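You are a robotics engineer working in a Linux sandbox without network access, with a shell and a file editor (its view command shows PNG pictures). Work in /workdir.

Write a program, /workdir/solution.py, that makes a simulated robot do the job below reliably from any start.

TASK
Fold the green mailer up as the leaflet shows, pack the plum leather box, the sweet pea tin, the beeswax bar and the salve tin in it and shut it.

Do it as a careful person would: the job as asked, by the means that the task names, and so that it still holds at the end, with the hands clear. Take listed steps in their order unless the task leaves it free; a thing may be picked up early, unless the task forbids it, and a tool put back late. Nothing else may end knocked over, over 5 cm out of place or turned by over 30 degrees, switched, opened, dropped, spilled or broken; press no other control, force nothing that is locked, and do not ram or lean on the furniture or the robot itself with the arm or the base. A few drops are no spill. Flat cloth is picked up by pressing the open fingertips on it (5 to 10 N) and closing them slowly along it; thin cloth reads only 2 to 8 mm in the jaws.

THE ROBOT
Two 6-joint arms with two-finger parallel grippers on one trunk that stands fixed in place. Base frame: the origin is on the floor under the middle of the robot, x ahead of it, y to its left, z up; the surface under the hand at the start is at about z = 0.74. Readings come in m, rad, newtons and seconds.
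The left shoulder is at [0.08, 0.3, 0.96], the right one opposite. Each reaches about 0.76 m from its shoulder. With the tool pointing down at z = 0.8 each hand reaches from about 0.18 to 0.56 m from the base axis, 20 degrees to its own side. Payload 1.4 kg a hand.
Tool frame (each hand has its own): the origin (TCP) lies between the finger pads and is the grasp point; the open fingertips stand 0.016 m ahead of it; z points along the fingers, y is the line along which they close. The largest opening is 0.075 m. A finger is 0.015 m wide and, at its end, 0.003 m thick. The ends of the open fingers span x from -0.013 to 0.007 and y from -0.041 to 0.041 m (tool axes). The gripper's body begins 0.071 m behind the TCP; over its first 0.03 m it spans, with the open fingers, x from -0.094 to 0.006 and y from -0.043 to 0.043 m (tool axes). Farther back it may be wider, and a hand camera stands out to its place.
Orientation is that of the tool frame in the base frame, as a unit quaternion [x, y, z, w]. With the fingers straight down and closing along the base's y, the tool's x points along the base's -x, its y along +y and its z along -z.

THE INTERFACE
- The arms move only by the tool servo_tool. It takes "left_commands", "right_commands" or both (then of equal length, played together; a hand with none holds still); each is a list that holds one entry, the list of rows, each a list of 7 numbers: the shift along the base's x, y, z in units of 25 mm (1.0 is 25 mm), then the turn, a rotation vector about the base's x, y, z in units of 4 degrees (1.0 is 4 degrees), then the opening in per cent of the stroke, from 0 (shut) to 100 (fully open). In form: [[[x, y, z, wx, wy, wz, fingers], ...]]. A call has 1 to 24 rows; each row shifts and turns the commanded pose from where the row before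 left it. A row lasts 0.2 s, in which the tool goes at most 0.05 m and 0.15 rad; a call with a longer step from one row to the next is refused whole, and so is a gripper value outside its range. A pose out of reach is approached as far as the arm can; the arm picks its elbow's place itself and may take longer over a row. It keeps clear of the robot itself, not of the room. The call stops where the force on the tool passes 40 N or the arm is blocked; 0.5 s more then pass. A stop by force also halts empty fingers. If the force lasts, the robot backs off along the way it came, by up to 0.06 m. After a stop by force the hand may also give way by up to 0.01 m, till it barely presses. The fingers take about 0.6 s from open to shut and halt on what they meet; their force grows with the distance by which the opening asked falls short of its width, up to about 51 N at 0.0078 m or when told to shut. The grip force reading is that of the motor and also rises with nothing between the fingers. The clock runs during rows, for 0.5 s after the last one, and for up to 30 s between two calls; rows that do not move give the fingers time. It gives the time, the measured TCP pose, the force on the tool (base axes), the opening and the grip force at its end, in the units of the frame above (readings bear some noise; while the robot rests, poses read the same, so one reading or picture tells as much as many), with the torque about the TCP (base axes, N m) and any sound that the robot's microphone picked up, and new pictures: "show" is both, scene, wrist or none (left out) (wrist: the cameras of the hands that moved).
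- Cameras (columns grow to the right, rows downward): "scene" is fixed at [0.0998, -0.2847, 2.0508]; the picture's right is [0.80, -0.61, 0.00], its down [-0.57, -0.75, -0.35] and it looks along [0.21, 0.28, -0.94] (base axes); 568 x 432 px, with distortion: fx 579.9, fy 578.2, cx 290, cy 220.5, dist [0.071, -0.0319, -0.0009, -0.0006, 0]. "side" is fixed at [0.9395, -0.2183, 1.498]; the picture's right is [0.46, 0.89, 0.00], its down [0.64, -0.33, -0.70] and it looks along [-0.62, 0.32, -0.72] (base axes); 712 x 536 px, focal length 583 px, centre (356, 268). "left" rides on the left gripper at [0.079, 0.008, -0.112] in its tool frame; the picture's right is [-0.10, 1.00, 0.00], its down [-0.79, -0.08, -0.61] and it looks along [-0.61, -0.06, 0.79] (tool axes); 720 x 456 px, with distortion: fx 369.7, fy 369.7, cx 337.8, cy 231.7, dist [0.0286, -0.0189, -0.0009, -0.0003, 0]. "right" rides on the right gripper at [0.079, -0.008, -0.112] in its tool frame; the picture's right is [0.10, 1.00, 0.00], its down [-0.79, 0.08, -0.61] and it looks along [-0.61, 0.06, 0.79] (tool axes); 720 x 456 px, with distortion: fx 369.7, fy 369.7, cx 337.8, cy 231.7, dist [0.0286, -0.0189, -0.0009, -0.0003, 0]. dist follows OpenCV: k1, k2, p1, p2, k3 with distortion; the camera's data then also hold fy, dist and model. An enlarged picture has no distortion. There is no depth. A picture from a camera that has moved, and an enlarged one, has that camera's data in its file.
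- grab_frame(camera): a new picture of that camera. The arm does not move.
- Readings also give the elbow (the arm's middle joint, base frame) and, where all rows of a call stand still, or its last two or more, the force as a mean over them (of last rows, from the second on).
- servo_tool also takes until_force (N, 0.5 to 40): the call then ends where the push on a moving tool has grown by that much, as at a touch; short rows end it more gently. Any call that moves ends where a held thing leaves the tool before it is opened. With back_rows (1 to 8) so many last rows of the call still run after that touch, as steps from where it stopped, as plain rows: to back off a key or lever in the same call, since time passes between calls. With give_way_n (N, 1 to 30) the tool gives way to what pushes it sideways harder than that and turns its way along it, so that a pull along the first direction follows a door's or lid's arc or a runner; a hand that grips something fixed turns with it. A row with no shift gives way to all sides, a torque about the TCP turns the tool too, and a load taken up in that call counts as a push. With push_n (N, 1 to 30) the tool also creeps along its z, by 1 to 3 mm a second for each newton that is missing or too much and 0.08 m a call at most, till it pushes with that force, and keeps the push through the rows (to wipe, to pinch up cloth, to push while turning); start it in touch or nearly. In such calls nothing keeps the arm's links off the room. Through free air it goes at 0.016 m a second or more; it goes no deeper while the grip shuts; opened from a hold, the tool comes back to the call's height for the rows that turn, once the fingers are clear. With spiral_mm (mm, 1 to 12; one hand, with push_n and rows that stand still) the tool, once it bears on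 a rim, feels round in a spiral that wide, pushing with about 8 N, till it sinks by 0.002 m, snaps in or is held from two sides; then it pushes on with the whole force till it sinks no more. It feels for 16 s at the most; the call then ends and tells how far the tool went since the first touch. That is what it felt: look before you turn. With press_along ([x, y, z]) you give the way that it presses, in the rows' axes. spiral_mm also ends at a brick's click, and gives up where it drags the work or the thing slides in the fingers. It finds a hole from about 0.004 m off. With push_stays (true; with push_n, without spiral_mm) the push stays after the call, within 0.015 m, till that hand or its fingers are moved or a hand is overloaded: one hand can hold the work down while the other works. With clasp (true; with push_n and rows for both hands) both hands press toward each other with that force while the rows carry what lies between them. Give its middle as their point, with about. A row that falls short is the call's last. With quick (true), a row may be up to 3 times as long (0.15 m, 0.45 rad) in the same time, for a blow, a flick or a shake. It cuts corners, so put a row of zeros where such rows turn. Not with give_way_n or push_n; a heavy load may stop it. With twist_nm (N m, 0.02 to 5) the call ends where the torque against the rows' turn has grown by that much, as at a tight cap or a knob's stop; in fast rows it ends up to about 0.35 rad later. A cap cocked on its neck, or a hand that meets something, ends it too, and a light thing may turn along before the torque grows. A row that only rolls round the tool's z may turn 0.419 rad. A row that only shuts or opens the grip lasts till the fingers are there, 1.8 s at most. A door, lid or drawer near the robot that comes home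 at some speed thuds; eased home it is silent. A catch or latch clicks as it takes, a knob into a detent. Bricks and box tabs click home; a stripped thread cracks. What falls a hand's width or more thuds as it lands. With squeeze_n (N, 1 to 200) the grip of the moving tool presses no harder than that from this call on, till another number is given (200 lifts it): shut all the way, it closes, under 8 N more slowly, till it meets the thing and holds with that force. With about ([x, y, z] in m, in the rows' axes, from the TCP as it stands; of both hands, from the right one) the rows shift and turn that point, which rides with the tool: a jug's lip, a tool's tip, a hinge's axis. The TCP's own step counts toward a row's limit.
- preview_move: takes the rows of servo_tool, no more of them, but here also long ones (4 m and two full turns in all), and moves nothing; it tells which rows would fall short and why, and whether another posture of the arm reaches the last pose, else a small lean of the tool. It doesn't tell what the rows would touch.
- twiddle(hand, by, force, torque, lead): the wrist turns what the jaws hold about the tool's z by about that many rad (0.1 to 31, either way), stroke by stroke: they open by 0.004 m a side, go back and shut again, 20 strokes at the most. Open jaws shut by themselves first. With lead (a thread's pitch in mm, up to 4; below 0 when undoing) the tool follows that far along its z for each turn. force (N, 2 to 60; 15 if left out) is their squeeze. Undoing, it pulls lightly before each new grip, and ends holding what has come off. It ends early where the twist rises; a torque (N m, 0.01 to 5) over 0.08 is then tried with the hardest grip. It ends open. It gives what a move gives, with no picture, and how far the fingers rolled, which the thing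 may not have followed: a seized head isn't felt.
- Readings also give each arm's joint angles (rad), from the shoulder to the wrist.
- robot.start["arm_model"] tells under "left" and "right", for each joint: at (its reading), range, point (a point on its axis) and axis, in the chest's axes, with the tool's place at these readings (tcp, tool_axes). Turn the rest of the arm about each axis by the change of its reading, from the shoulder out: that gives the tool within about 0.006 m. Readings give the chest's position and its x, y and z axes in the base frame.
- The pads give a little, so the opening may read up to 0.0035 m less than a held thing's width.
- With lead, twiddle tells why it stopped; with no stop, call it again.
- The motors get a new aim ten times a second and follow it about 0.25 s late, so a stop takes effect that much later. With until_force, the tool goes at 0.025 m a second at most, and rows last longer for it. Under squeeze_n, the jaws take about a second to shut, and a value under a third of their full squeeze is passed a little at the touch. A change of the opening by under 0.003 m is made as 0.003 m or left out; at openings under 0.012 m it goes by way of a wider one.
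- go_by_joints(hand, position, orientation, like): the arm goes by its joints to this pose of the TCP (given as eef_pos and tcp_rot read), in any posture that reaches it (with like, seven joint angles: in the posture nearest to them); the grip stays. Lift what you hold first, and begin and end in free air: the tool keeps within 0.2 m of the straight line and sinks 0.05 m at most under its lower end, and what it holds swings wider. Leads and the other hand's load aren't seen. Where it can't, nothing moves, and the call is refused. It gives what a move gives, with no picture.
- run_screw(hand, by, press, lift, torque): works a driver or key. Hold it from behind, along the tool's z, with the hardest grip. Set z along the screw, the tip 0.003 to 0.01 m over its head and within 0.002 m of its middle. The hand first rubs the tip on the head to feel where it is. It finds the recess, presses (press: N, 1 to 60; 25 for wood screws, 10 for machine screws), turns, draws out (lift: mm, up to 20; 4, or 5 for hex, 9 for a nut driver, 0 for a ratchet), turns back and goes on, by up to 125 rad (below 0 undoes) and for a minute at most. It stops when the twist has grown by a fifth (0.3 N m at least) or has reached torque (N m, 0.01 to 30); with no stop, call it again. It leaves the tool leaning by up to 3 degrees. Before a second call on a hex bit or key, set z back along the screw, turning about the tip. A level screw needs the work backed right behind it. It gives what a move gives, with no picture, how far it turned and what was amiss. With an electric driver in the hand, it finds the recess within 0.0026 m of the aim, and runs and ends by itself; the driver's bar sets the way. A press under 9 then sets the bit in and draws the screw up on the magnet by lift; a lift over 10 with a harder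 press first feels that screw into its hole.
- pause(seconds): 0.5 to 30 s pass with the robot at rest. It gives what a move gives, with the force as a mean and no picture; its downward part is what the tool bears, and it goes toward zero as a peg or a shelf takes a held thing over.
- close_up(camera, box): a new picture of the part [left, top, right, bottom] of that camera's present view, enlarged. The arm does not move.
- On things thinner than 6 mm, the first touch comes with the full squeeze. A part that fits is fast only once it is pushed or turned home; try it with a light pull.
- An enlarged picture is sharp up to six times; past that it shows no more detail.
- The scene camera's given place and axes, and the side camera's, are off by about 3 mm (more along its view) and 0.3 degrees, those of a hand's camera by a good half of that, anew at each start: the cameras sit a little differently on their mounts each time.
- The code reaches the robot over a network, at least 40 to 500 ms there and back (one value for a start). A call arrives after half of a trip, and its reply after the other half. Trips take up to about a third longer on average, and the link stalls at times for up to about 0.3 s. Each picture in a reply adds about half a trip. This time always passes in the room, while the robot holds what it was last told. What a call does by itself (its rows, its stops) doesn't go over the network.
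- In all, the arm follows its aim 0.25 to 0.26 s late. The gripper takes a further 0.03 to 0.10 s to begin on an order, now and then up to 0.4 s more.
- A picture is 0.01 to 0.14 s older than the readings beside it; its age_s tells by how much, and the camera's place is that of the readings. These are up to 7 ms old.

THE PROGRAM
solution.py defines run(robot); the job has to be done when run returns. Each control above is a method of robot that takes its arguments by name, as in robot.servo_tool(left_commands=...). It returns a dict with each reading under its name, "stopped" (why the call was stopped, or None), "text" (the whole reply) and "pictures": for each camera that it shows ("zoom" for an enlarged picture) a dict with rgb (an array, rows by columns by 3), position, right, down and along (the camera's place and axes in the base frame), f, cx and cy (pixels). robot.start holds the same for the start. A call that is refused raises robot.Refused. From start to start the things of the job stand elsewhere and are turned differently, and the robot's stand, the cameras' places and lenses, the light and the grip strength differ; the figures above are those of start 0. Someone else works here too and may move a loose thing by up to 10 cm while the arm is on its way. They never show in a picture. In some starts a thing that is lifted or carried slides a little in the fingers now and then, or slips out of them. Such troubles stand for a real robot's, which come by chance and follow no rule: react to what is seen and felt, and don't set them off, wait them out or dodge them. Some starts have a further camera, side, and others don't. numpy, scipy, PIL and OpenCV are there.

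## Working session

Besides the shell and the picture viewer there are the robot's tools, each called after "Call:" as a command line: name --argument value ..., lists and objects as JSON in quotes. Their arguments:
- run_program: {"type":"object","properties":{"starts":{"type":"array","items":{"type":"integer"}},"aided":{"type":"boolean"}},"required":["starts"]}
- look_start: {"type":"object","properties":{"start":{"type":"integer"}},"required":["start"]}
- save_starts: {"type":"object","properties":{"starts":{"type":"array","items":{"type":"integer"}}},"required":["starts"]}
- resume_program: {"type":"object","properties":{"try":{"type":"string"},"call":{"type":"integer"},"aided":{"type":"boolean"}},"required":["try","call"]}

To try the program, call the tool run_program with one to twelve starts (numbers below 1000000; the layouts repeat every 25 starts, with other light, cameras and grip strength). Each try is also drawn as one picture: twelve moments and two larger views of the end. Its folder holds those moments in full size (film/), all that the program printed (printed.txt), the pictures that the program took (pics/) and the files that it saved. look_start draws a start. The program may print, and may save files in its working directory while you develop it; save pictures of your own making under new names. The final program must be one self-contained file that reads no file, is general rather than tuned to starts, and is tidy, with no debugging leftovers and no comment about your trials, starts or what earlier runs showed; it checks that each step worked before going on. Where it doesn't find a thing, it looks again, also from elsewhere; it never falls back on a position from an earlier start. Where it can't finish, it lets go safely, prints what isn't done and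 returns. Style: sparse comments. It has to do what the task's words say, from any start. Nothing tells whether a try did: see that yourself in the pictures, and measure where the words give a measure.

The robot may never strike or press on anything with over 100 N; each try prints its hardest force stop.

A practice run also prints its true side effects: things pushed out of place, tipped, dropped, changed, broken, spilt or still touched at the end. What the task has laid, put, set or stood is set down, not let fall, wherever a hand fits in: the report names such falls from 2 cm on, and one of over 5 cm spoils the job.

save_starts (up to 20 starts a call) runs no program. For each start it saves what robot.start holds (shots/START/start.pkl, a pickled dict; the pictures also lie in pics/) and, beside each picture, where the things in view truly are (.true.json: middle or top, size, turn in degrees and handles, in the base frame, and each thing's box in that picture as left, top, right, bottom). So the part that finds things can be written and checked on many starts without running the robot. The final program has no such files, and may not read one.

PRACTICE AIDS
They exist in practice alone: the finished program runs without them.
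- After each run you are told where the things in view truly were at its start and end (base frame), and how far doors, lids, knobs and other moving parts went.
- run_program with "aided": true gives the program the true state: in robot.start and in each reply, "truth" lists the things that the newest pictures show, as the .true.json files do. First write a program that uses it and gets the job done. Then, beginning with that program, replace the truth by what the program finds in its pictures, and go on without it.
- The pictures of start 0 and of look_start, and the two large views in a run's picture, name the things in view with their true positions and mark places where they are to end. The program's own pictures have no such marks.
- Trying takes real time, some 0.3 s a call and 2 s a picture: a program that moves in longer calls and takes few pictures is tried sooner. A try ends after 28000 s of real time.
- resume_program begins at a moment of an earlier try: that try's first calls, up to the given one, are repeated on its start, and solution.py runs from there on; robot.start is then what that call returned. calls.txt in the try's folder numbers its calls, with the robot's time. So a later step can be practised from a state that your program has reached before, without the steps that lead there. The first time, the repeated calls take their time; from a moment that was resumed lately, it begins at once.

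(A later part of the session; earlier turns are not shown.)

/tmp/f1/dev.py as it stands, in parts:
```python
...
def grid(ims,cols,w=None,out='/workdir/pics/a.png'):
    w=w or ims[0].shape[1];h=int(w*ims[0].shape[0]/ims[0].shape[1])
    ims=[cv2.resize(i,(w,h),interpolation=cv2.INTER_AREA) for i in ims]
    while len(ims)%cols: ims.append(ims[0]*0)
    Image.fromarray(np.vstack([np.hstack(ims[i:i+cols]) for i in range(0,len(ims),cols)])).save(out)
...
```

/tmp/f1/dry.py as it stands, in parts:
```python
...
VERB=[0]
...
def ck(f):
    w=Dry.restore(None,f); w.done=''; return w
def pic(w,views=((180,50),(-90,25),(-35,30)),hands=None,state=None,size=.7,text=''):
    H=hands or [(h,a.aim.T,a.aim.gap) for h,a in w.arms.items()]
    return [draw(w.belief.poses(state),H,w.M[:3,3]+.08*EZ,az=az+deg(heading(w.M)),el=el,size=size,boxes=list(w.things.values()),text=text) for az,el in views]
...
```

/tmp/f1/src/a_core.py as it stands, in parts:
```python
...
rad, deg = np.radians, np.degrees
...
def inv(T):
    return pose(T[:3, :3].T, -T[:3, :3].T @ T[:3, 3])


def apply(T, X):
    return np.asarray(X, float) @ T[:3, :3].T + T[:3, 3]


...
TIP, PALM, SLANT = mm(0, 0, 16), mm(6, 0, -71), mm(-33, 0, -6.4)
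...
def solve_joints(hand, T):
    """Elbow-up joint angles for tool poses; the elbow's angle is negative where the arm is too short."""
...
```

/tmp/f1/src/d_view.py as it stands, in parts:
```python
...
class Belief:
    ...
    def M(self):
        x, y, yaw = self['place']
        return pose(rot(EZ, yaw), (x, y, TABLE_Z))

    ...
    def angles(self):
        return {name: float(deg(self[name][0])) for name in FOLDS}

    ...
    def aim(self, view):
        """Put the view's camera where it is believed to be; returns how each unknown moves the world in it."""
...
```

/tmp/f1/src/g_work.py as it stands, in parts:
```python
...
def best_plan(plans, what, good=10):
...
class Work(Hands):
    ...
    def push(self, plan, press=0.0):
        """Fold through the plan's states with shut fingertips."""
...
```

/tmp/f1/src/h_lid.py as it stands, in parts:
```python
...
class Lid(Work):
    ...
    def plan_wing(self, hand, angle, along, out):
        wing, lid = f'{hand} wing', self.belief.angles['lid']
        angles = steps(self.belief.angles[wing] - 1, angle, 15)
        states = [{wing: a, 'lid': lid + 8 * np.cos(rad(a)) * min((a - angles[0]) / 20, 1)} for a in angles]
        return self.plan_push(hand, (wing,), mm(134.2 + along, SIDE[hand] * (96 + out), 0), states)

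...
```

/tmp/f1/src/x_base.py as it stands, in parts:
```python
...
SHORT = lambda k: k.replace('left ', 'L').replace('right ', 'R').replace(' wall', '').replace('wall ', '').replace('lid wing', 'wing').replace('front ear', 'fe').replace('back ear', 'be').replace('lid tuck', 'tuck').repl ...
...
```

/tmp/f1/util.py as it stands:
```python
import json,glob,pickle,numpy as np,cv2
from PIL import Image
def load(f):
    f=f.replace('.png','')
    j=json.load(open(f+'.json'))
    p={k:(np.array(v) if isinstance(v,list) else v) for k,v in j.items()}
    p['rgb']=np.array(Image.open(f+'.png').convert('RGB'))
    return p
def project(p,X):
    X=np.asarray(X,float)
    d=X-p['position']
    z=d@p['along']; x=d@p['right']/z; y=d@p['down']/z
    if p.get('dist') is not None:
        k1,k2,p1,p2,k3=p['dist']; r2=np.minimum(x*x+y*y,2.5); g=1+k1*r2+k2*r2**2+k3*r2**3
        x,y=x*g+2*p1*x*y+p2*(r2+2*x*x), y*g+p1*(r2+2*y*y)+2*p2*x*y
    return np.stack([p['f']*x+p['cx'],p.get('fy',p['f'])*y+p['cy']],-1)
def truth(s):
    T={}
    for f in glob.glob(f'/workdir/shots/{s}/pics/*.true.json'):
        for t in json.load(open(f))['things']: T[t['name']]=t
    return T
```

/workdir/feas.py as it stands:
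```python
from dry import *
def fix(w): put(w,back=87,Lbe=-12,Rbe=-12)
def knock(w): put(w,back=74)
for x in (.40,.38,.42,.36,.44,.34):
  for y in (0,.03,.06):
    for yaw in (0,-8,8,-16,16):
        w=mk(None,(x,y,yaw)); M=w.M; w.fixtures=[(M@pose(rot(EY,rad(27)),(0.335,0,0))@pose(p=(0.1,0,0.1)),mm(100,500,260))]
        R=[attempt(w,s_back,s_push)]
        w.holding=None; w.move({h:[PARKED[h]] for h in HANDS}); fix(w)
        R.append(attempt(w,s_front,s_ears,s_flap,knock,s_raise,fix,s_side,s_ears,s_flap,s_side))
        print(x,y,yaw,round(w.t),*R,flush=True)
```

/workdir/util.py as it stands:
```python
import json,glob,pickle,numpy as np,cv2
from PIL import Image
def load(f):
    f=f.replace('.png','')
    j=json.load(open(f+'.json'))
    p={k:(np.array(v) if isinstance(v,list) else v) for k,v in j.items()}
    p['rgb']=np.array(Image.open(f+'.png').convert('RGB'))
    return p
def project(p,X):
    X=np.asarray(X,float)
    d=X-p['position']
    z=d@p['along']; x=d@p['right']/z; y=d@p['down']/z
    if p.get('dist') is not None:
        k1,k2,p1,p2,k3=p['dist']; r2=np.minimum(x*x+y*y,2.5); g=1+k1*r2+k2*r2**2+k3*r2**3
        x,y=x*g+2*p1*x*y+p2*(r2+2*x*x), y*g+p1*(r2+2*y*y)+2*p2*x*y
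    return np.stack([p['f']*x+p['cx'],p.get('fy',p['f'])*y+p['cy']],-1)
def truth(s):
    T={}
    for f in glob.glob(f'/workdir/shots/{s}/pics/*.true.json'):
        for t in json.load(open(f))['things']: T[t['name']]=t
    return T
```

```bash
cd /workdir; cat feas_a.txt | head -90; echo; wc -l feas_*.txt; ps aux | grep feas | head -3; cat /tmp/f1/feas.py
```

```text
0.4 0 0 bpry:4 bhoist:0 fpry:7 fhoist:17 grip:0 back:42 Bfe:0 Bbe:0 bridge:16 Afe:0 Abe:0 Aflap:16 Aside:1 Bflap:16 Bside:1
0.4 0 -8 bpry:4 bhoist:0 fpry:7 fhoist:6 grip:0 back:42 Bfe:0 Bbe:0 bridge:48 Afe:0 Abe:1 Aflap:16 Aside:1 Bflap:16 Bside:1
0.4 0 8 bpry:6 bhoist:0 fpry:7 fhoist:0 grip:0 back:X Bfe:0 Bbe:0 bridge:0 Afe:0 Abe:0 Aflap:16 Aside:1 Bflap:16 Bside:1
0.4 0 -16 bpry:4 bhoist:0 fpry:7 fhoist:0 grip:0 back:24 Bfe:0 Bbe:0 bridge:X
0.4 0 16 bpry:11 bhoist:0 fpry:7 fhoist:X grip:0 back:X Bfe:0 Bbe:0 bridge:0 Afe:0 Abe:3 Aflap:43 Aside:2 Bflap:16 Bside:1
0.4 0.04 0 bpry:4 bhoist:0 fpry:7 fhoist:0 grip:0 back:41 Bfe:0 Bbe:0 bridge:46 Afe:0 Abe:1 Aflap:16 Aside:1 Bflap:16 Bside:1
0.4 0.04 -8 bpry:4 bhoist:0 fpry:7 fhoist:0 grip:0 back:34 Bfe:0 Bbe:0 bridge:X
0.4 0.04 8 bpry:11 bhoist:0 fpry:7 fhoist:0 grip:0 back:X Bfe:0 Bbe:0 bridge:16 Afe:0 Abe:0 Aflap:16 Aside:1 Bflap:16 Bside:1
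0.4 0.04 -16 bpry:4 bhoist:0 fpry:7 fhoist:0 grip:0 back:31 Bfe:0 Bbe:0 bridge:X
0.4 0.04 16 bpry:20 bhoist:3 fpry:7 fhoist:X grip:0 back:X Bfe:0 Bbe:0 bridge:0 Afe:0 Abe:1 Aflap:16 Aside:2 Bflap:16 Bside:1
0.4 -0.04 0 bpry:4 bhoist:0 fpry:7 fhoist:0 grip:0 back:X Bfe:0 Bbe:0 bridge:16 Afe:0 Abe:0 Aflap:16 Aside:1 Bflap:16 Bside:1
0.4 -0.04 -8 bpry:4 bhoist:0 fpry:7 fhoist:2 grip:0 back:39 Bfe:0 Bbe:0 bridge:15 Afe:0 Abe:1 Aflap:16 Aside:1 Bflap:16 Bside:1
0.4 -0.04 8 bpry:4 bhoist:0 fpry:7 fhoist:0 grip:0 back:X Bfe:0 Bbe:0 bridge:0 Afe:0 Abe:0 Aflap:24 Aside:1 Bflap:16 Bside:1
0.4 -0.04 -16 bpry:4 bhoist:0 fpry:7 fhoist:0 grip:0 back:46 Bfe:0 Bbe:0 bridge:51 Afe:0 Abe:1 Aflap:16 Aside:1 Bflap:16 Bside:2
0.4 -0.04 16 bpry:6 bhoist:0 fpry:7 fhoist:X grip:0 back:X Bfe:0 Bbe:0 bridge:0 Afe:0 Abe:0 Aflap:49 Aside:2 Bflap:16 Bside:1
0.4 0.08 0 bpry:6 bhoist:0 fpry:7 fhoist:0 grip:0 back:30 Bfe:0 Bbe:0 bridge:52 Afe:0 Abe:1 Aflap:16 Aside:1 Bflap:16 Bside:1
0.4 0.08 -8 bpry:4 bhoist:0 fpry:7 fhoist:0 grip:0 back:24 Bfe:0 Bbe:0 bridge:X
0.4 0.08 8 bpry:20 bhoist:0 fpry:7 fhoist:1 grip:0 back:X Bfe:0 Bbe:0 bridge:15 Afe:0 Abe:0 Aflap:16 Aside:1 Bflap:16 Bside:1
0.4 0.08 -16 bpry:4 bhoist:0 fpry:7 fhoist:0 grip:0 back:22 Bfe:0 Bbe:0 bridge:X
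0.4 0.08 16 bpry:X bhoist:X fpry:7 fhoist:X grip:0 back:X Bfe:0 Bbe:0 bridge:16 Afe:0 Abe:0 Aflap:16 Aside:2 Bflap:16 Bside:1
0.4 -0.08 0 bpry:4 bhoist:0 fpry:7 fhoist:1 grip:0 back:X Bfe:0 Bbe:0 bridge:0 Afe:0 Abe:0 Aflap:16 Aside:1 Bflap:16 Bside:1
0.4 -0.08 -8 bpry:7 bhoist:0 fpry:7 fhoist:0 grip:0 back:60 Bfe:0 Bbe:0 bridge:16 Afe:0 Abe:1 Aflap:16 Aside:1 Bflap:16 Bside:1
0.4 -0.08 8 bpry:4 bhoist:0 fpry:7 fhoist:1 grip:0 back:X Bfe:0 Bbe:0 bridge:0 Afe:0 Abe:0 Aflap:46 Aside:1 Bflap:16 Bside:1
0.4 -0.08 -16 bpry:7 bhoist:0 fpry:7 fhoist:4 grip:0 back:44 Bfe:0 Bbe:0 bridge:17 Afe:0 Abe:1 Aflap:16 Aside:1 Bflap:16 Bside:2
0.4 -0.08 16 bpry:6 bhoist:0 fpry:7 fhoist:X grip:0 back:X Bfe:0 Bbe:0 bridge:0 Afe:0 Abe:0 Aflap:47 Aside:2 Bflap:16 Bside:1
0.38 0 0 bpry:4 bhoist:0 fpry:7 fhoist:0 grip:0 back:41 Bfe:0 Bbe:0 bridge:16 Afe:0 Abe:0 Aflap:16 Aside:1 Bflap:16 Bside:1
0.38 0 -8 bpry:4 bhoist:0 fpry:7 fhoist:0 grip:0 back:44 Bfe:0 Bbe:0 bridge:49 Afe:0 Abe:1 Aflap:16 Aside:1 Bflap:16 Bside:1
0.38 0 8 bpry:4 bhoist:0 fpry:7 fhoist:14 grip:0 back:45 Bfe:0 Bbe:0 bridge:0 Afe:0 Abe:0 Aflap:16 Aside:1 Bflap:16 Bside:1
0.38 0 -16 bpry:4 bhoist:0 fpry:9 fhoist:0 grip:0 back:X Bfe:0 Bbe:0 bridge:X
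0.38 0 16 bpry:6 bhoist:0 fpry:7 fhoist:12 grip:1 back:X Bfe:0 Bbe:0 bridge:0 Afe:0 Abe:1 Aflap:47 Aside:6 Bflap:16 Bside:1
0.38 0.04 0 bpry:4 bhoist:0 fpry:7 fhoist:4 grip:0 back:33 Bfe:0 Bbe:0 bridge:48 Afe:0 Abe:1 Aflap:16 Aside:1 Bflap:16 Bside:1
0.38 0.04 -8 bpry:4 bhoist:0 fpry:7 fhoist:0 grip:0 back:31 Bfe:0 Bbe:0 bridge:X
0.38 0.04 8 bpry:4 bhoist:0 fpry:7 fhoist:10 grip:0 back:37 Bfe:0 Bbe:0 bridge:16 Afe:0 Abe:0 Aflap:16 Aside:1 Bflap:16 Bside:1
0.38 0.04 -16 bpry:4 bhoist:0 fpry:9 fhoist:1 grip:0 back:31 Bfe:0 Bbe:0 bridge:X
0.38 0.04 16 bpry:11 bhoist:0 fpry:7 fhoist:14 grip:1 back:X Bfe:0 Bbe:0 bridge:0 Afe:0 Abe:1 Aflap:16 Aside:6 Bflap:16 Bside:1
0.38 -0.04 0 bpry:4 bhoist:0 fpry:7 fhoist:18 grip:0 back:X Bfe:0 Bbe:0 bridge:16 Afe:0 Abe:0 Aflap:16 Aside:1 Bflap:16 Bside:1
0.38 -0.04 -8 bpry:4 bhoist:0 fpry:7 fhoist:2 grip:0 back:46 Bfe:0 Bbe:0 bridge:15 Afe:0 Abe:1 Aflap:16 Aside:1 Bflap:16 Bside:1
0.38 -0.04 8 bpry:4 bhoist:0 fpry:7 fhoist:23 grip:0 back:54 Bfe:0 Bbe:0 bridge:0 Afe:0 Abe:0 Aflap:29 Aside:1 Bflap:16 Bside:1
0.38 -0.04 -16 bpry:4 bhoist:0 fpry:9 fhoist:0 grip:0 back:X Bfe:0 Bbe:0 bridge:53 Afe:0 Abe:1 Aflap:16 Aside:1 Bflap:16 Bside:6
0.38 -0.04 16 bpry:4 bhoist:0 fpry:7 fhoist:17 grip:1 back:X Bfe:0 Bbe:0 bridge:0 Afe:0 Abe:0 Aflap:52 Aside:6 Bflap:16 Bside:1
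0.38 0.08 0 bpry:4 bhoist:0 fpry:7 fhoist:2 grip:0 back:27 Bfe:0 Bbe:0 bridge:X
0.38 0.08 -8 bpry:4 bhoist:0 fpry:7 fhoist:0 grip:0 back:23 Bfe:0 Bbe:0 bridge:X
0.38 0.08 8 bpry:11 bhoist:0 fpry:7 fhoist:1 grip:0 back:48 Bfe:0 Bbe:0 bridge:17 Afe:0 Abe:0 Aflap:16 Aside:1 Bflap:16 Bside:1
0.38 0.08 -16 bpry:4 bhoist:0 fpry:9 fhoist:0 grip:0 back:22 Bfe:0 Bbe:0 bridge:X
0.38 0.08 16 bpry:20 bhoist:0 fpry:7 fhoist:2 grip:1 back:X Bfe:0 Bbe:0 bridge:16 Afe:0 Abe:0 Aflap:16 Aside:6 Bflap:16 Bside:1
0.38 -0.08 0 bpry:4 bhoist:0 fpry:7 fhoist:0 grip:0 back:48 Bfe:0 Bbe:0 bridge:0 Afe:0 Abe:0 Aflap:16 Aside:1 Bflap:16 Bside:1
0.38 -0.08 -8 bpry:4 bhoist:0 fpry:7 fhoist:0 grip:0 back:44 Bfe:0 Bbe:0 bridge:16 Afe:0 Abe:1 Aflap:16 Aside:1 Bflap:16 Bside:1
0.38 -0.08 8 bpry:4 bhoist:0 fpry:7 fhoist:0 grip:0 back:X Bfe:0 Bbe:0 bridge:3 Afe:0 Abe:0 Aflap:48 Aside:1 Bflap:16 Bside:1
0.38 -0.08 -16 bpry:4 bhoist:0 fpry:9 fhoist:0 grip:0 back:44 Bfe:0 Bbe:0 bridge:16 Afe:0 Abe:1 Aflap:16 Aside:1 Bflap:16 Bside:6
0.38 -0.08 16 bpry:4 bhoist:0 fpry:7 fhoist:12 grip:20 back:X Bfe:0 Bbe:0 bridge:0 Afe:0 Abe:0 Aflap:47 Aside:6 Bflap:16 Bside:1
0.36 0 0 bpry:4 bhoist:0 fpry:7 fhoist:1 grip:X bridge:16 Afe:0 Abe:0 Aflap:16 Aside:1 Bflap:16 Bside:1
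0.36 0 -8 bpry:4 bhoist:0 fpry:9 fhoist:18 grip:3 back:51 Bfe:0 Bbe:0 bridge:50 Afe:0 Abe:1 Aflap:16 Aside:1 Bflap:16 Bside:15
0.36 0 8 bpry:4 bhoist:0 fpry:7 fhoist:0 grip:X bridge:4 Afe:0 Abe:0 Aflap:16 Aside:15 Bflap:16 Bside:1
0.36 0 -16 bpry:4 bhoist:0 fpry:9 fhoist:X grip:0 back:59 Bfe:0 Bbe:0 bridge:X
0.36 0 16 bpry:4 bhoist:0 fpry:7 fhoist:0 grip:X bridge:0 Afe:0 Abe:0 Aflap:55 Aside:X
0.36 0.04 0 bpry:4 bhoist:0 fpry:7 fhoist:4 grip:X bridge:48 Afe:0 Abe:1 Aflap:16 Aside:1 Bflap:16 Bside:1
0.36 0.04 -8 bpry:4 bhoist:0 fpry:9 fhoist:18 grip:3 back:31 Bfe:0 Bbe:0 bridge:X
0.36 0.04 8 bpry:4 bhoist:0 fpry:7 fhoist:0 grip:X bridge:16 Afe:0 Abe:0 Aflap:16 Aside:22 Bflap:16 Bside:1
0.36 0.04 -16 bpry:4 bhoist:0 fpry:12 fhoist:X grip:0 back:31 Bfe:0 Bbe:0 bridge:X
0.36 0.04 16 bpry:6 bhoist:0 fpry:7 fhoist:1 grip:X bridge:0 Afe:0 Abe:1 Aflap:24 Aside:X
0.36 -0.04 0 bpry:4 bhoist:0 fpry:7 fhoist:2 grip:X bridge:16 Afe:0 Abe:0 Aflap:16 Aside:1 Bflap:16 Bside:1
0.36 -0.04 -8 bpry:4 bhoist:0 fpry:9 fhoist:18 grip:3 back:X Bfe:0 Bbe:0 bridge:15 Afe:0 Abe:1 Aflap:16 Aside:1 Bflap:16 Bside:22
0.36 -0.04 8 bpry:4 bhoist:0 fpry:7 fhoist:0 grip:X bridge:0 Afe:0 Abe:0 Aflap:41 Aside:9 Bflap:16 Bside:1
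0.36 -0.04 -16 bpry:4 bhoist:0 fpry:11 fhoist:X grip:0 back:X Bfe:0 Bbe:0 bridge:X
0.36 -0.04 16 bpry:4 bhoist:0 fpry:7 fhoist:0 grip:X bridge:0 Afe:0 Abe:0 Aflap:X Aside:X
0.36 0.08 0 bpry:4 bhoist:0 fpry:7 fhoist:0 grip:X bridge:X
0.36 0.08 -8 bpry:4 bhoist:0 fpry:9 fhoist:18 grip:12 back:23 Bfe:0 Bbe:0 bridge:X
0.36 0.08 8 bpry:4 bhoist:0 fpry:7 fhoist:3 grip:X bridge:27 Afe:0 Abe:0 Aflap:16 Aside:30 Bflap:16 Bside:1
0.36 0.08 -16 bpry:4 bhoist:0 fpry:12 fhoist:X grip:0 back:22 Bfe:0 Bbe:0 bridge:X
0.36 0.08 16 bpry:11 bhoist:0 fpry:7 fhoist:0 grip:X bridge:16 Afe:0 Abe:0 Aflap:24 Aside:X
0.36 -0.08 0 bpry:4 bhoist:0 fpry:7 fhoist:17 grip:X bridge:0 Afe:0 Abe:0 Aflap:21 Aside:1 Bflap:16 Bside:1
0.36 -0.08 -8 bpry:4 bhoist:0 fpry:9 fhoist:18 grip:3 back:44 Bfe:0 Bbe:0 bridge:16 Afe:0 Abe:1 Aflap:16 Aside:1 Bflap:16 Bside:30
0.36 -0.08 8 bpry:4 bhoist:0 fpry:7 fhoist:2 grip:X bridge:0 Afe:0 Abe:0 Aflap:49 Aside:6 Bflap:16 Bside:1
0.36 -0.08 -16 bpry:6 bhoist:0 fpry:10 fhoist:X grip:0 back:45 Bfe:0 Bbe:0 bridge:16 Afe:0 Abe:1 Aflap:16 Aside:1 Bflap:24 Bside:X
0.36 -0.08 16 bpry:4 bhoist:0 fpry:7 fhoist:0 grip:X bridge:0 Afe:1 Abe:1 Aflap:X Aside:X
0.32 0 0 bpry:4 bhoist:0 fpry:10 fhoist:X grip:X bridge:15 Afe:0 Abe:0 Aflap:16 Aside:X
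0.32 0 -8 bpry:4 bhoist:0 fpry:11 fhoist:X grip:X bridge:X
0.32 0 8 bpry:4 bhoist:0 fpry:12 fhoist:12 grip:X bridge:16 Afe:1 Abe:1 Aflap:40 Aside:X
0.32 0 -16 bpry:4 bhoist:0 fpry:27 fhoist:X grip:X bridge:X
0.32 0 16 bpry:4 bhoist:0 fpry:9 fhoist:0 grip:X bridge:0 Afe:1 Abe:1 Aflap:X Aside:X
0.32 0.04 0 bpry:4 bhoist:0 fpry:9 fhoist:X grip:X bridge:50 Afe:0 Abe:0 Aflap:16 Aside:X
0.32 0.04 -8 bpry:4 bhoist:0 fpry:12 fhoist:X grip:X bridge:X
0.32 0.04 8 bpry:4 bhoist:0 fpry:9 fhoist:13 grip:X bridge:16 Afe:1 Abe:0 Aflap:40 Aside:X
0.32 0.04 -16 bpry:4 bhoist:0 fpry:27 fhoist:X grip:X bridge:X
0.32 0.04 16 bpry:4 bhoist:0 fpry:9 fhoist:0 grip:X bridge:3 Afe:1 Abe:1 Aflap:40 Aside:X
0.32 -0.04 0 bpry:4 bhoist:0 fpry:11 fhoist:X grip:X bridge:16 Afe:0 Abe:0 Aflap:16 Aside:X
0.32 -0.04 -8 bpry:4 bhoist:0 fpry:13 fhoist:X grip:X bridge:16 Afe:0 Abe:0 Aflap:16 Aside:57 Bflap:40 Bside:X
0.32 -0.04 8 bpry:4 bhoist:0 fpry:12 fhoist:12 grip:X bridge:0 Afe:0 Abe:0 Aflap:53 Aside:X
0.32 -0.04 -16 bpry:4 bhoist:0 fpry:27 fhoist:X grip:X bridge:X
0.32 -0.04 16 bpry:4 bhoist:0 fpry:9 fhoist:1 grip:X bridge:0 Afe:0 Abe:3 Aflap:X Aside:X

  100 feas_a.txt
  100 feas_b.txt
  200 total
agent     2686  0.0  0.0   4320  2600 ?        S    04:47   0:00 grep feas
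from dry import *
def c(f):
    try:
        p=f(); return p
    except Failure: return None
def first(gen,good=25):
    try: return best_plan(gen,'',good)
    except Failure: return None
def plan_back(x,h,top):
    s=SIDE[h]; A=steps(x.belief.angles['back']-1,top,12); S=[{'back':a} for a in A]
    return x.plan_push(h,('back',h+' wing','lid','tuck'),[mm(np.interp(a,(85,118,124),(200,180,160)),s*np.interp(a,(50,90,131),(112,102,70)),0) for a in A],S,(OTHER[h]+' outer',OTHER[h]+' inner'))
def sethold(w,h,aim):
    w.move({h:[aim]}); w.holding,w.firm=h,True
def ear(w,h,wall):
    e=f'{h} {wall} ear'; return w.plan_push(h,(e,),mm(-104 if wall=='front' else 93,SIDE[h]*150,0),[{e:a} for a in steps(w.belief.angles[e]-1,158,15)])
def one(P,B):
    A=OTHER[B]; w=mk(None,P); R={}; w.bounds=mm(100,100,900); w.home=shifted(w.M,.05*EX)
    def n(k,p): R[k]=p and round(p.cost); return p
    n('bpry',w.plan_pry(B,'back')); put(w,**{B+' back ear':16})
    n('bhoist',first(w.plan_hoist(B,'back',a) for a in (65,55))); put(w,back=24)
    n('fpry',w.plan_pry(B,'front')); put(w,**{B+' front ear':16})
    p=n('fhoist',first(w.plan_hoist(B,'front',a) for a in (55,48,41)))
    if p: sethold(w,B,Aim(p.path[-1].T,0.06))
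    put(w,front=48); p=n('grip',w.plan_grip(A)); w.holding=None
    if not p: p=w.plan_grip(A)
    if p:
        w.move({B:[PARKED[B]]}); sethold(w,A,Aim(p.path[-1].T,0,-CLAMP*EZ)); put(w,front=87)
        n('back',first(plan_back(w,B,a) for a in (122,110))); put(w,back=62)
        n('Bfe',ear(w,B,'front')); put(w,**{B+' front ear':86}); n('Bbe',ear(w,B,'back')); put(w,**{B+' back ear':86})
        p=n('bridge',w.plan_bridge(B))
    else: put(w,**{B+' front ear':86,B+' back ear':86,'back':62,'front':87}); p=n('bridge',w.plan_bridge(B))
    put(w,back=90,front=90)
    if p:
        sethold(w,B,Aim(p.path[-1].T,.066,-BRIDGE*EZ)); w.move({A:[PARKED[A]]})
        n('Afe',ear(w,A,'front')); put(w,**{A+' front ear':86}); n('Abe',ear(w,A,'back')); put(w,**{A+' back ear':86})
        n('Aflap',w.plan_flap(A)); put(w,**{A+' outer':22,A+' top':17}); p=n('Aside',w.plan_side(A))
        if p:
            put(w,**{k:90 for k in SIDES[A]}); sethold(w,A,Aim(shifted(p.path[-1].T,-.006*EZ),0,-CLAMP*EZ)); w.move({B:[PARKED[B]]})
            n('Bflap',w.plan_flap(B)); put(w,**{B+' outer':22,B+' top':17}); n('Bside',w.plan_side(B))
    return R
for x in eval(sys.argv[1]):
  for y in (0,.04,-.04,.08,-.08):
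    for yaw in (0,-8,8,-16,16):
        t=time.time(); R=one((x,y,yaw),'right')
        print(x,y,yaw,' '.join(f'{k}:{"X" if v is None else v}' for k,v in R.items()),flush=True)
```

```bash
cd /workdir; tail -60 runs/039_start22/log.txt | cut -c1-330; cat dev.py | head -80
```

```text
402 733s l [167, 239, 28] e[0, 0, -3] F[-9, 4, 0] g75  
403 735s l [168, 250, 2] e[-4, 1, -4] F[-4, 0, 4] g75  
404 741s l [171, 251, 2] e[0, 1, -3] F[-2, 0, 4] g0  
405 744s l [171, 251, 52] e[-1, 1, -4] F[0, 0, -2] g0  
406 750s l [-47, 0, 119] e[-11, -6, 15] F[-5, 4, 0] g0  
407 751s l [-34, 8, 104] e[1, 2, 1] F[-4, 3, 1] g0  
   LOOK [169, 149] 408 751s dM [0.9, -0.8] 0.1  Lbe:90 Lfe:90(80) Linner:89(84) Louter:90 Ltop:91(103) Rbe:90(87) Rfe:90(83) Rinner:90(93) Router:90 Rtop:90(95) back:89 front:89
409 755s l [-28, 9, 33] e[-2, 3, -2] F[-2, 0, 3] g0  
410 756s l [-27, 7, 34] e[0, 1, -1] F[2, -5, 0] g0  
411 759s l [-27, 10, 4] e[-4, 4, -4] F[0, 0, 4] g0  
412 762s l [-37, 7, 104] e[-1, 1, 0] F[1, 1, -2] g68  
   LOOK [727, 604] 416 762s dM [-0.5, -0.1] -0.3  Lbe:90(82) Lfe:90(80) Linner:90(84) Louter:90 Ltop:90(104) Rbe:90?(87) Rfe:90(84) Rinner:90(92) Router:90 Rtop:90(94) back:89 front:89
CHECKPOINT sweet 416 t=762.0 04:09:02 cpu 41
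      item sweet pea tin [164.3 308.1   8. ] -31 0
CHECKPOINT packed 416 t=762.0 04:09:02 cpu 41
   astride right 2 (34, -12)
417 774s l [-106, 318, 174] e[-1, 0, -1] F[4, -1, 1] g40 r [-14, -105, 90] e[-2, -1, -2] F[2, 0, 2] g36  
   LOOK [82, 60] 418 774s dM [-0.3, 0.4] -0.4  Lbe:90?(82) Lfe:90?(80) Linner:90?(84) Louter:90?(91) Ltop:90?(104) Rbe:90(87) Rfe:90(84) Rinner:90(92) Router:90 Rtop:90(94) back:89 front:89
419 778s r [-14, -105, 40] e[-2, -1, -2] F[0, 0, 2] g36  
420 780s r [-15, -105, 39] e[-2, 0, -3] F[1, 0, 2] g9  
421 782s r [-11, -104, 42] e[1, 1, 0] F[2, -1, 13] g9  
   tuck left 71 (65, 1, 34, 66)
   tuck left 0 (50, 1, 24, 66)
422 788s l [67, 112, 259] e[1, 0, -2] F[-7, -1, -2] g44  
   LOOK [131, 92] 423 788s dM [-1.7, 0.0] -0.3  Lbe:90?(82) Lfe:90?(80) Linner:90(84) Louter:90? Ltop:90?(104) Rbe:90(87) Rfe:90(84) Rinner:90 Router:90 Rtop:90(94) back:89 front:89(88)
424 791s l [65, 66, 218] e[-1, 0, -4] F[1, 0, 2] g44  
425 794s l [65, 66, 218] e[-1, 0, -4] F[0, 1, 2] g2  
426 798s l [71, 65, 197] e[-4, -1, 2] F[-4, 2, 4] g2  
   MID 427 798s dM [0.3, 0.1] -0.3  Lbe:90?(82) Lfe:90?(80) Linner:90?(84) Louter:90? Ltop:90?(104) Rbe:90(87) Rfe:90(84) Rinner:90 Router:90 Rtop:90(94) back:89? front:89(88) lid:-6(-0) tuck:97(-0)
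428 803s l [25, 113, 238] e[0, 1, -2] F[4, -1, -1] g30  
   LOOK [729, 595] 432 803s dM [0.0, 0.5] 0.4  Lbe:90?(88) Lfe:90?(85) Linner:90?(82) Louter:90? Ltop:90?(106) Rbe:90(87) Rfe:90(86) Rinner:90 Router:90 Rtop:90(94) back:89 front:89 lid:-6?(0) tuck:51
CHECKPOINT tuck 432 t=803.4 04:13:21 cpu 50
433 820s l [90, 141, 108] e[-2, 0, -3] F[0, 1, 1] g0  
   LOOK [102, 84] 434 820s dM [0.7, 0.5] 0.2  Lbe:90(88) Lfe:90?(85) Linner:90?(81) Louter:90? Ltop:90(106) Rbe:90(87) Rfe:90(86) Rinner:90 Router:90 Rtop:90(94) back:89? front:89 lid:-6?(0) tuck:51?
435 823s l [72, 134, 111] e[0, 1, 0] F[8, 1, -1] g0  
436 826s l [78, 72, 118] e[18, 10, 5] F[5, 5, 0] g0  
   MID 437 826s dM [0.8, -3.5] -0.8  Lbe:90(88) Lfe:90?(85) Linner:90?(81) Louter:90 Ltop:89(106) Lwing:39(-0) Rbe:90(87) Rfe:90(86) Rinner:90 Router:90 Rtop:91(94) back:89? front:90 lid:-1 tuck:51?
      force left [ 0.7 -3.9 -2.5] ff [ 3.6 -1.  -0.5]
438 830s l [31, 130, 126] e[0, 1, 2] F[-2, -1, -1] g0  ['the right forearm leant on something, up to 5 N']
   LOOK [586, 478] 442 830s dM [-0.7, -0.5] 0.4  Lbe:90(84) Lfe:90?(86) Linner:90?(80) Louter:90? Ltop:89(107) Lwing:24 Rbe:90(87) Rfe:90(86) Rinner:90 Router:90 Rtop:91(93) back:89?(92) front:90 lid:-1?(1) tuck:51?
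CHECKPOINT leftwing 442 t=830.2 04:16:56 cpu 61
   astride left 113 (42, 0)
Traceback (most recent call last):
  File "solution.py", line 1907, in run
    try: f(robot)
         ~^^^^^^^
  File "solution.py", line 2005, in run
    x.stepwise=True; s_lid(x,'right'); x.arrange(PARKED); x.look(); x.checkpoint('end')
                     ~~~~~^^^^^^^^^^^
  File "solution.py", line 1995, in s_lid
    x.grip_side(h); s_tuck(x); s_wing(x); x.grip_side(OTHER[h]); s_wing(x); s_shut(x)
                                          ~~~~~~~~~~~^^^^^^^^^^
  File "solution.py", line 1476, in grip_side
    self.lower_astride(best_plan([self.plan_astride(hand, 42, (42, 34, 50, 26), (-12, -24, 0))], 'side wall'))
                       ~~~~~~~~~^^^^^^^^^^^^^^^^^^^^^^^^^^^^^^^^^^^^^^^^^^^^^^^^^^^^^^^^^^^^^^^^^^^^^^^^^^^^^
  File "solution.py", line 1095, in best_plan
    raise Failure(f'no hand can get at the {what}')
<run_path>.Failure: no hand can get at the side wall

END 04:16:56 cpu 61
import sys,glob,pickle,json,time
from util import load,truth,Image
for _f in sorted(glob.glob('/workdir/src/[a-w]_*.py')):
    exec(compile(open(_f).read(),_f,'exec'))
log=print
np.set_printoptions(suppress=True,precision=3,linewidth=200)
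def true_M(s):
    T=truth(s);m=T['green mailer'];c=np.array(m['centre']);a=rad(m['yaw']+90)
    return pose(rot(EZ,a),(c[0],c[1],.74))
def grid(ims,cols,w=None,out='/workdir/pics/a.png'):
    w=w or ims[0].shape[1];h=int(w*ims[0].shape[0]/ims[0].shape[1])
    ims=[cv2.resize(i,(w,h),interpolation=cv2.INTER_AREA) for i in ims]
    while len(ims)%cols: ims.append(ims[0]*0)
    Image.fromarray(np.vstack([np.hstack(ims[i:i+cols]) for i in range(0,len(ims),cols)])).save(out)
def draw(panels,hands,centre,az=-35,el=30,size=.6,boxes=(),W=480,text=''):
    """orthographic sketch; hands: list of (hand,T,gap)"""
    f=np.array([np.cos(rad(el))*np.cos(rad(az)),np.cos(rad(el))*np.sin(rad(az)),-np.sin(rad(el))]);r=unit(np.cross(f,EZ));d=np.cross(f,r)
    P=lambda X:np.round(np.c_[(X-centre)@r,(X-centre)@d]*W/size+(W/2,W*.45)).astype(np.int32)
    im=np.full((W*3//4,W,3),235,np.uint8);items=[]
    for n,T in panels.items():
        X=apply(T,np.c_[PANELS[n].rings[0],np.zeros(len(PANELS[n].rings[0]))]);items.append(((X.mean(0)-centre)@f+(1 if X[:,2].max()<.745 else 0),'p',X,abs(T[:3,2]@unit([.3,.5,.8]))))
    for T,h in list(boxes)+STAND[:1]:
        C=apply(T,np.array([[a,b,c] for a in(-1,1) for b in(-1,1) for c in(-1,1)])*h);items.append((-9,'b',C,0))
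    for h,T,g in hands:
        X,rr=body(h,solve_joints(h,T),g,FINE)
        for x,a in zip(X[0],rr): items.append(((x-centre)@f,'s',x[None],(a,h)))
    for _,k,X,e in sorted(items,key=lambda i:-i[0]):
        if k=='p': cv2.fillPoly(im,[P(X)],(40,int(110+90*e),60));cv2.polylines(im,[P(X)],True,(0,60,0),1)
        elif k=='b':
            U=P(X)
            for i in range(8):
                for j in (1,2,4):
                    if not i&j: cv2.line(im,tuple(U[i]),tuple(U[i|j]),(120,120,120),1)
        else:
            cv2.circle(im,tuple(P(X)[0]),max(1,int(e[0]*W/size)),(200,120,110) if e[1]=='left' else (110,130,210),-1);cv2.circle(im,tuple(P(X)[0]),max(1,int(e[0]*W/size)),(60,60,60),1)
    cv2.putText(im,text,(4,14),0,.45,(0,0,0))
    return im
def overlay(v,poses,marks=True):
    im=np.clip(255*(v.rgb/255)**.75,0,255).astype(np.uint8).copy()
    im[v.hidden>0,2]=170
    for name,p in PANELS.items():
        X=apply(poses[name],np.c_[p.rings[0],np.full(len(p.rings[0]),CARD*(apply(inv(poses[name]),v.T[:3,3])[2]>0))])
        if v.depth(X).min()>.01 and not marks: cv2.polylines(im,[np.round(v.project(X)*16).astype(np.int32)],True,(255,255,0),1,cv2.LINE_AA,4)
    if marks:
      for name,sp,uv,n in v.edges(poses,PANELS):
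        if not len(sp): continue
        off=v.green_ends(uv,n,np.full(len(uv),4.))
        for u,o in zip(uv,off): cv2.circle(im,tuple(np.round(u).astype(int)),1,(255,255,0) if abs(o)<2 else (255,0,0),-1)
    return im
def start_views(s):
    st=pickle.load(open(f'/workdir/shots/{s}/start.pkl','rb'))
    J={h:np.delete(st[h+'_joint angles'],2) for h in HANDS}
    return {c:View(c,p,J) for c,p in st['pictures'].items()}
def hide(b,v,gaps=(.075,.075)):
    b.aim(v)
    v.hide([(lambda X,r:(X[0],r))(*body(h,v.joints[h]+b[h+' joints'],g,FINE)) for h,g in zip(HANDS,gaps)],STAND[:1])
```

```bash
cd /workdir; cat > t9.py <<'EOF'
from dry import *
VERB[0]=1
w=ck('039_start22/ck_tuck.pkl')
print({SHORT(k):round(v) for k,v in w.belief.angles.items()}, w.holding)
p=best_plan((w.plan_wing('left',165,*v) for v in ((42,37),(52,40))),'wing',25)
print(p.cost)
Mi=inv(w.M)
for st,a in zip(p.states,p.path):
    T=Mi@a.T
    print({k:round(v) for k,v in st.items()},(apply(T,TIP)*1000).round(),'z',T[:3,2].round(2),'x',T[:3,0].round(2),'F',(a.push@w.M[:3,:3]).round(1),deg(solve_joints('left',a.T)).round())
ims=[]
for k in (0,3,5,7,len(p.path)-1):
    H=[('left',p.path[k].T,0),('right',w.arms['right'].aim.T,.009)]
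    ims+=pic(w,views=((180,85),(-90,5),(0,10)),hands=H,state=p.states[k],size=.6,text=str(k))
grid(ims,3)
EOF
python3 t9.py; ls runs/039_start22/film runs/039_start22/pics | tail -40
```

```text
{'front': 89, 'back': 90, 'lid': 0, 'tuck': 50, 'Lfe': 85, 'Lbe': 88, 'Louter': 89, 'Ltop': 106, 'Linner': 82, 'Lwing': 0, 'Rfe': 86, 'Rbe': 87, 'Router': 91, 'Rtop': 94, 'Rinner': 91, 'Rwing': 0} right
0.1531036249373708
{'left wing': -1, 'lid': 0} [ 72. 133. 111.] z [-0.11 -0.77 -0.63] x [ 0.08 -0.64  0.77] F [0. 0. 0.] [ 3. 54. 75. 60. 40. 88.]
{'left wing': 13, 'lid': 6} [ 58. 133. 111.] z [-0.14 -0.75 -0.65] x [ 0.13 -0.66  0.74] F [-2.5 -0.6 -0.2] [ 3. 52. 79. 60. 41. 90.]
{'left wing': 27, 'lid': 7} [ 48. 131. 109.] z [-0.16 -0.76 -0.63] x [ 0.17 -0.65  0.74] F [-2.4 -1.2 -0.3] [ 4. 51. 82. 60. 40. 91.]
{'left wing': 40, 'lid': 6} [ 41. 127. 109.] z [-0.16 -0.76 -0.63] x [ 0.17 -0.65  0.74] F [-2.1 -1.8 -0.2] [ 4. 50. 85. 58. 40. 92.]
{'left wing': 54, 'lid': 5} [ 36. 121. 109.] z [-0.15 -0.78 -0.6 ] x [ 0.16 -0.62  0.77] F [-1.7 -2.3 -0.1] [ 5. 49. 87. 55. 38. 92.]
{'left wing': 68, 'lid': 3} [ 32. 114. 109.] z [-0.13 -0.79 -0.6 ] x [ 0.09 -0.62  0.78] F [-1.1 -2.8 -0.1] [ 6. 47. 90. 51. 38. 91.]
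{'left wing': 82, 'lid': 1} [ 30. 106. 110.] z [-0.13 -0.77 -0.62] x [ 0.03 -0.63  0.78] F [-0.4 -3.1 -0. ] [ 7. 46. 91. 49. 39. 90.]
{'left wing': 96, 'lid': -1} [ 30.  97. 112.] z [-0.11 -0.76 -0.64] x [-0.08 -0.64  0.77] F [ 0.3 -3.2 -0. ] [ 8. 45. 92. 46. 40. 87.]
{'left wing': 110, 'lid': -2} [ 32.  88. 113.] z [-0.08 -0.75 -0.66] x [-0.15 -0.64  0.75] F [ 1.1 -3.1 -0.1] [10. 44. 93. 42. 41. 87.]
{'left wing': 123, 'lid': -4} [ 37.  80. 114.] z [-0.04 -0.73 -0.68] x [-0.24 -0.65  0.72] F [ 1.9 -2.9 -0.1] [11. 43. 94. 37. 43. 87.]
{'left wing': 137, 'lid': -6} [ 43.  72. 114.] z [-0.01 -0.72 -0.7 ] x [-0.26 -0.67  0.69] F [ 2.6 -2.4 -0.3] [13. 42. 94. 34. 45. 89.]
{'left wing': 151, 'lid': -7} [ 51.  65. 113.] z [ 0.02 -0.7  -0.71] x [-0.22 -0.7   0.68] F [ 3.2 -1.8 -0.4] [14. 41. 94. 32. 47. 94.]
{'left wing': 165, 'lid': -7} [ 59.  61. 113.] z [ 0.06 -0.69 -0.72] x [-0.22 -0.71  0.67] F [ 3.6 -1.  -0.5] [14. 41. 95. 29. 48. 96.]
445_right.json
445_right.png
448_left.json
448_left.png
457_left.json
457_left.png
462_zoom.json
462_zoom.png
463_zoom.json
463_zoom.png
464_left.json
464_left.png
465_right.json
465_right.png
467_right.json
467_right.png
472_left.json
472_left.png
477_zoom.json
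477_zoom.png
479_zoom.json
479_zoom.png
480_zoom.json
480_zoom.png
481_left.json
481_left.png
482_right.json
482_right.png
484_left.json
484_left.png
487_zoom.json
487_zoom.png
489_zoom.json
489_zoom.png
490_zoom.json
490_zoom.png
491_left.json
491_left.png
492_right.json
492_right.png
```

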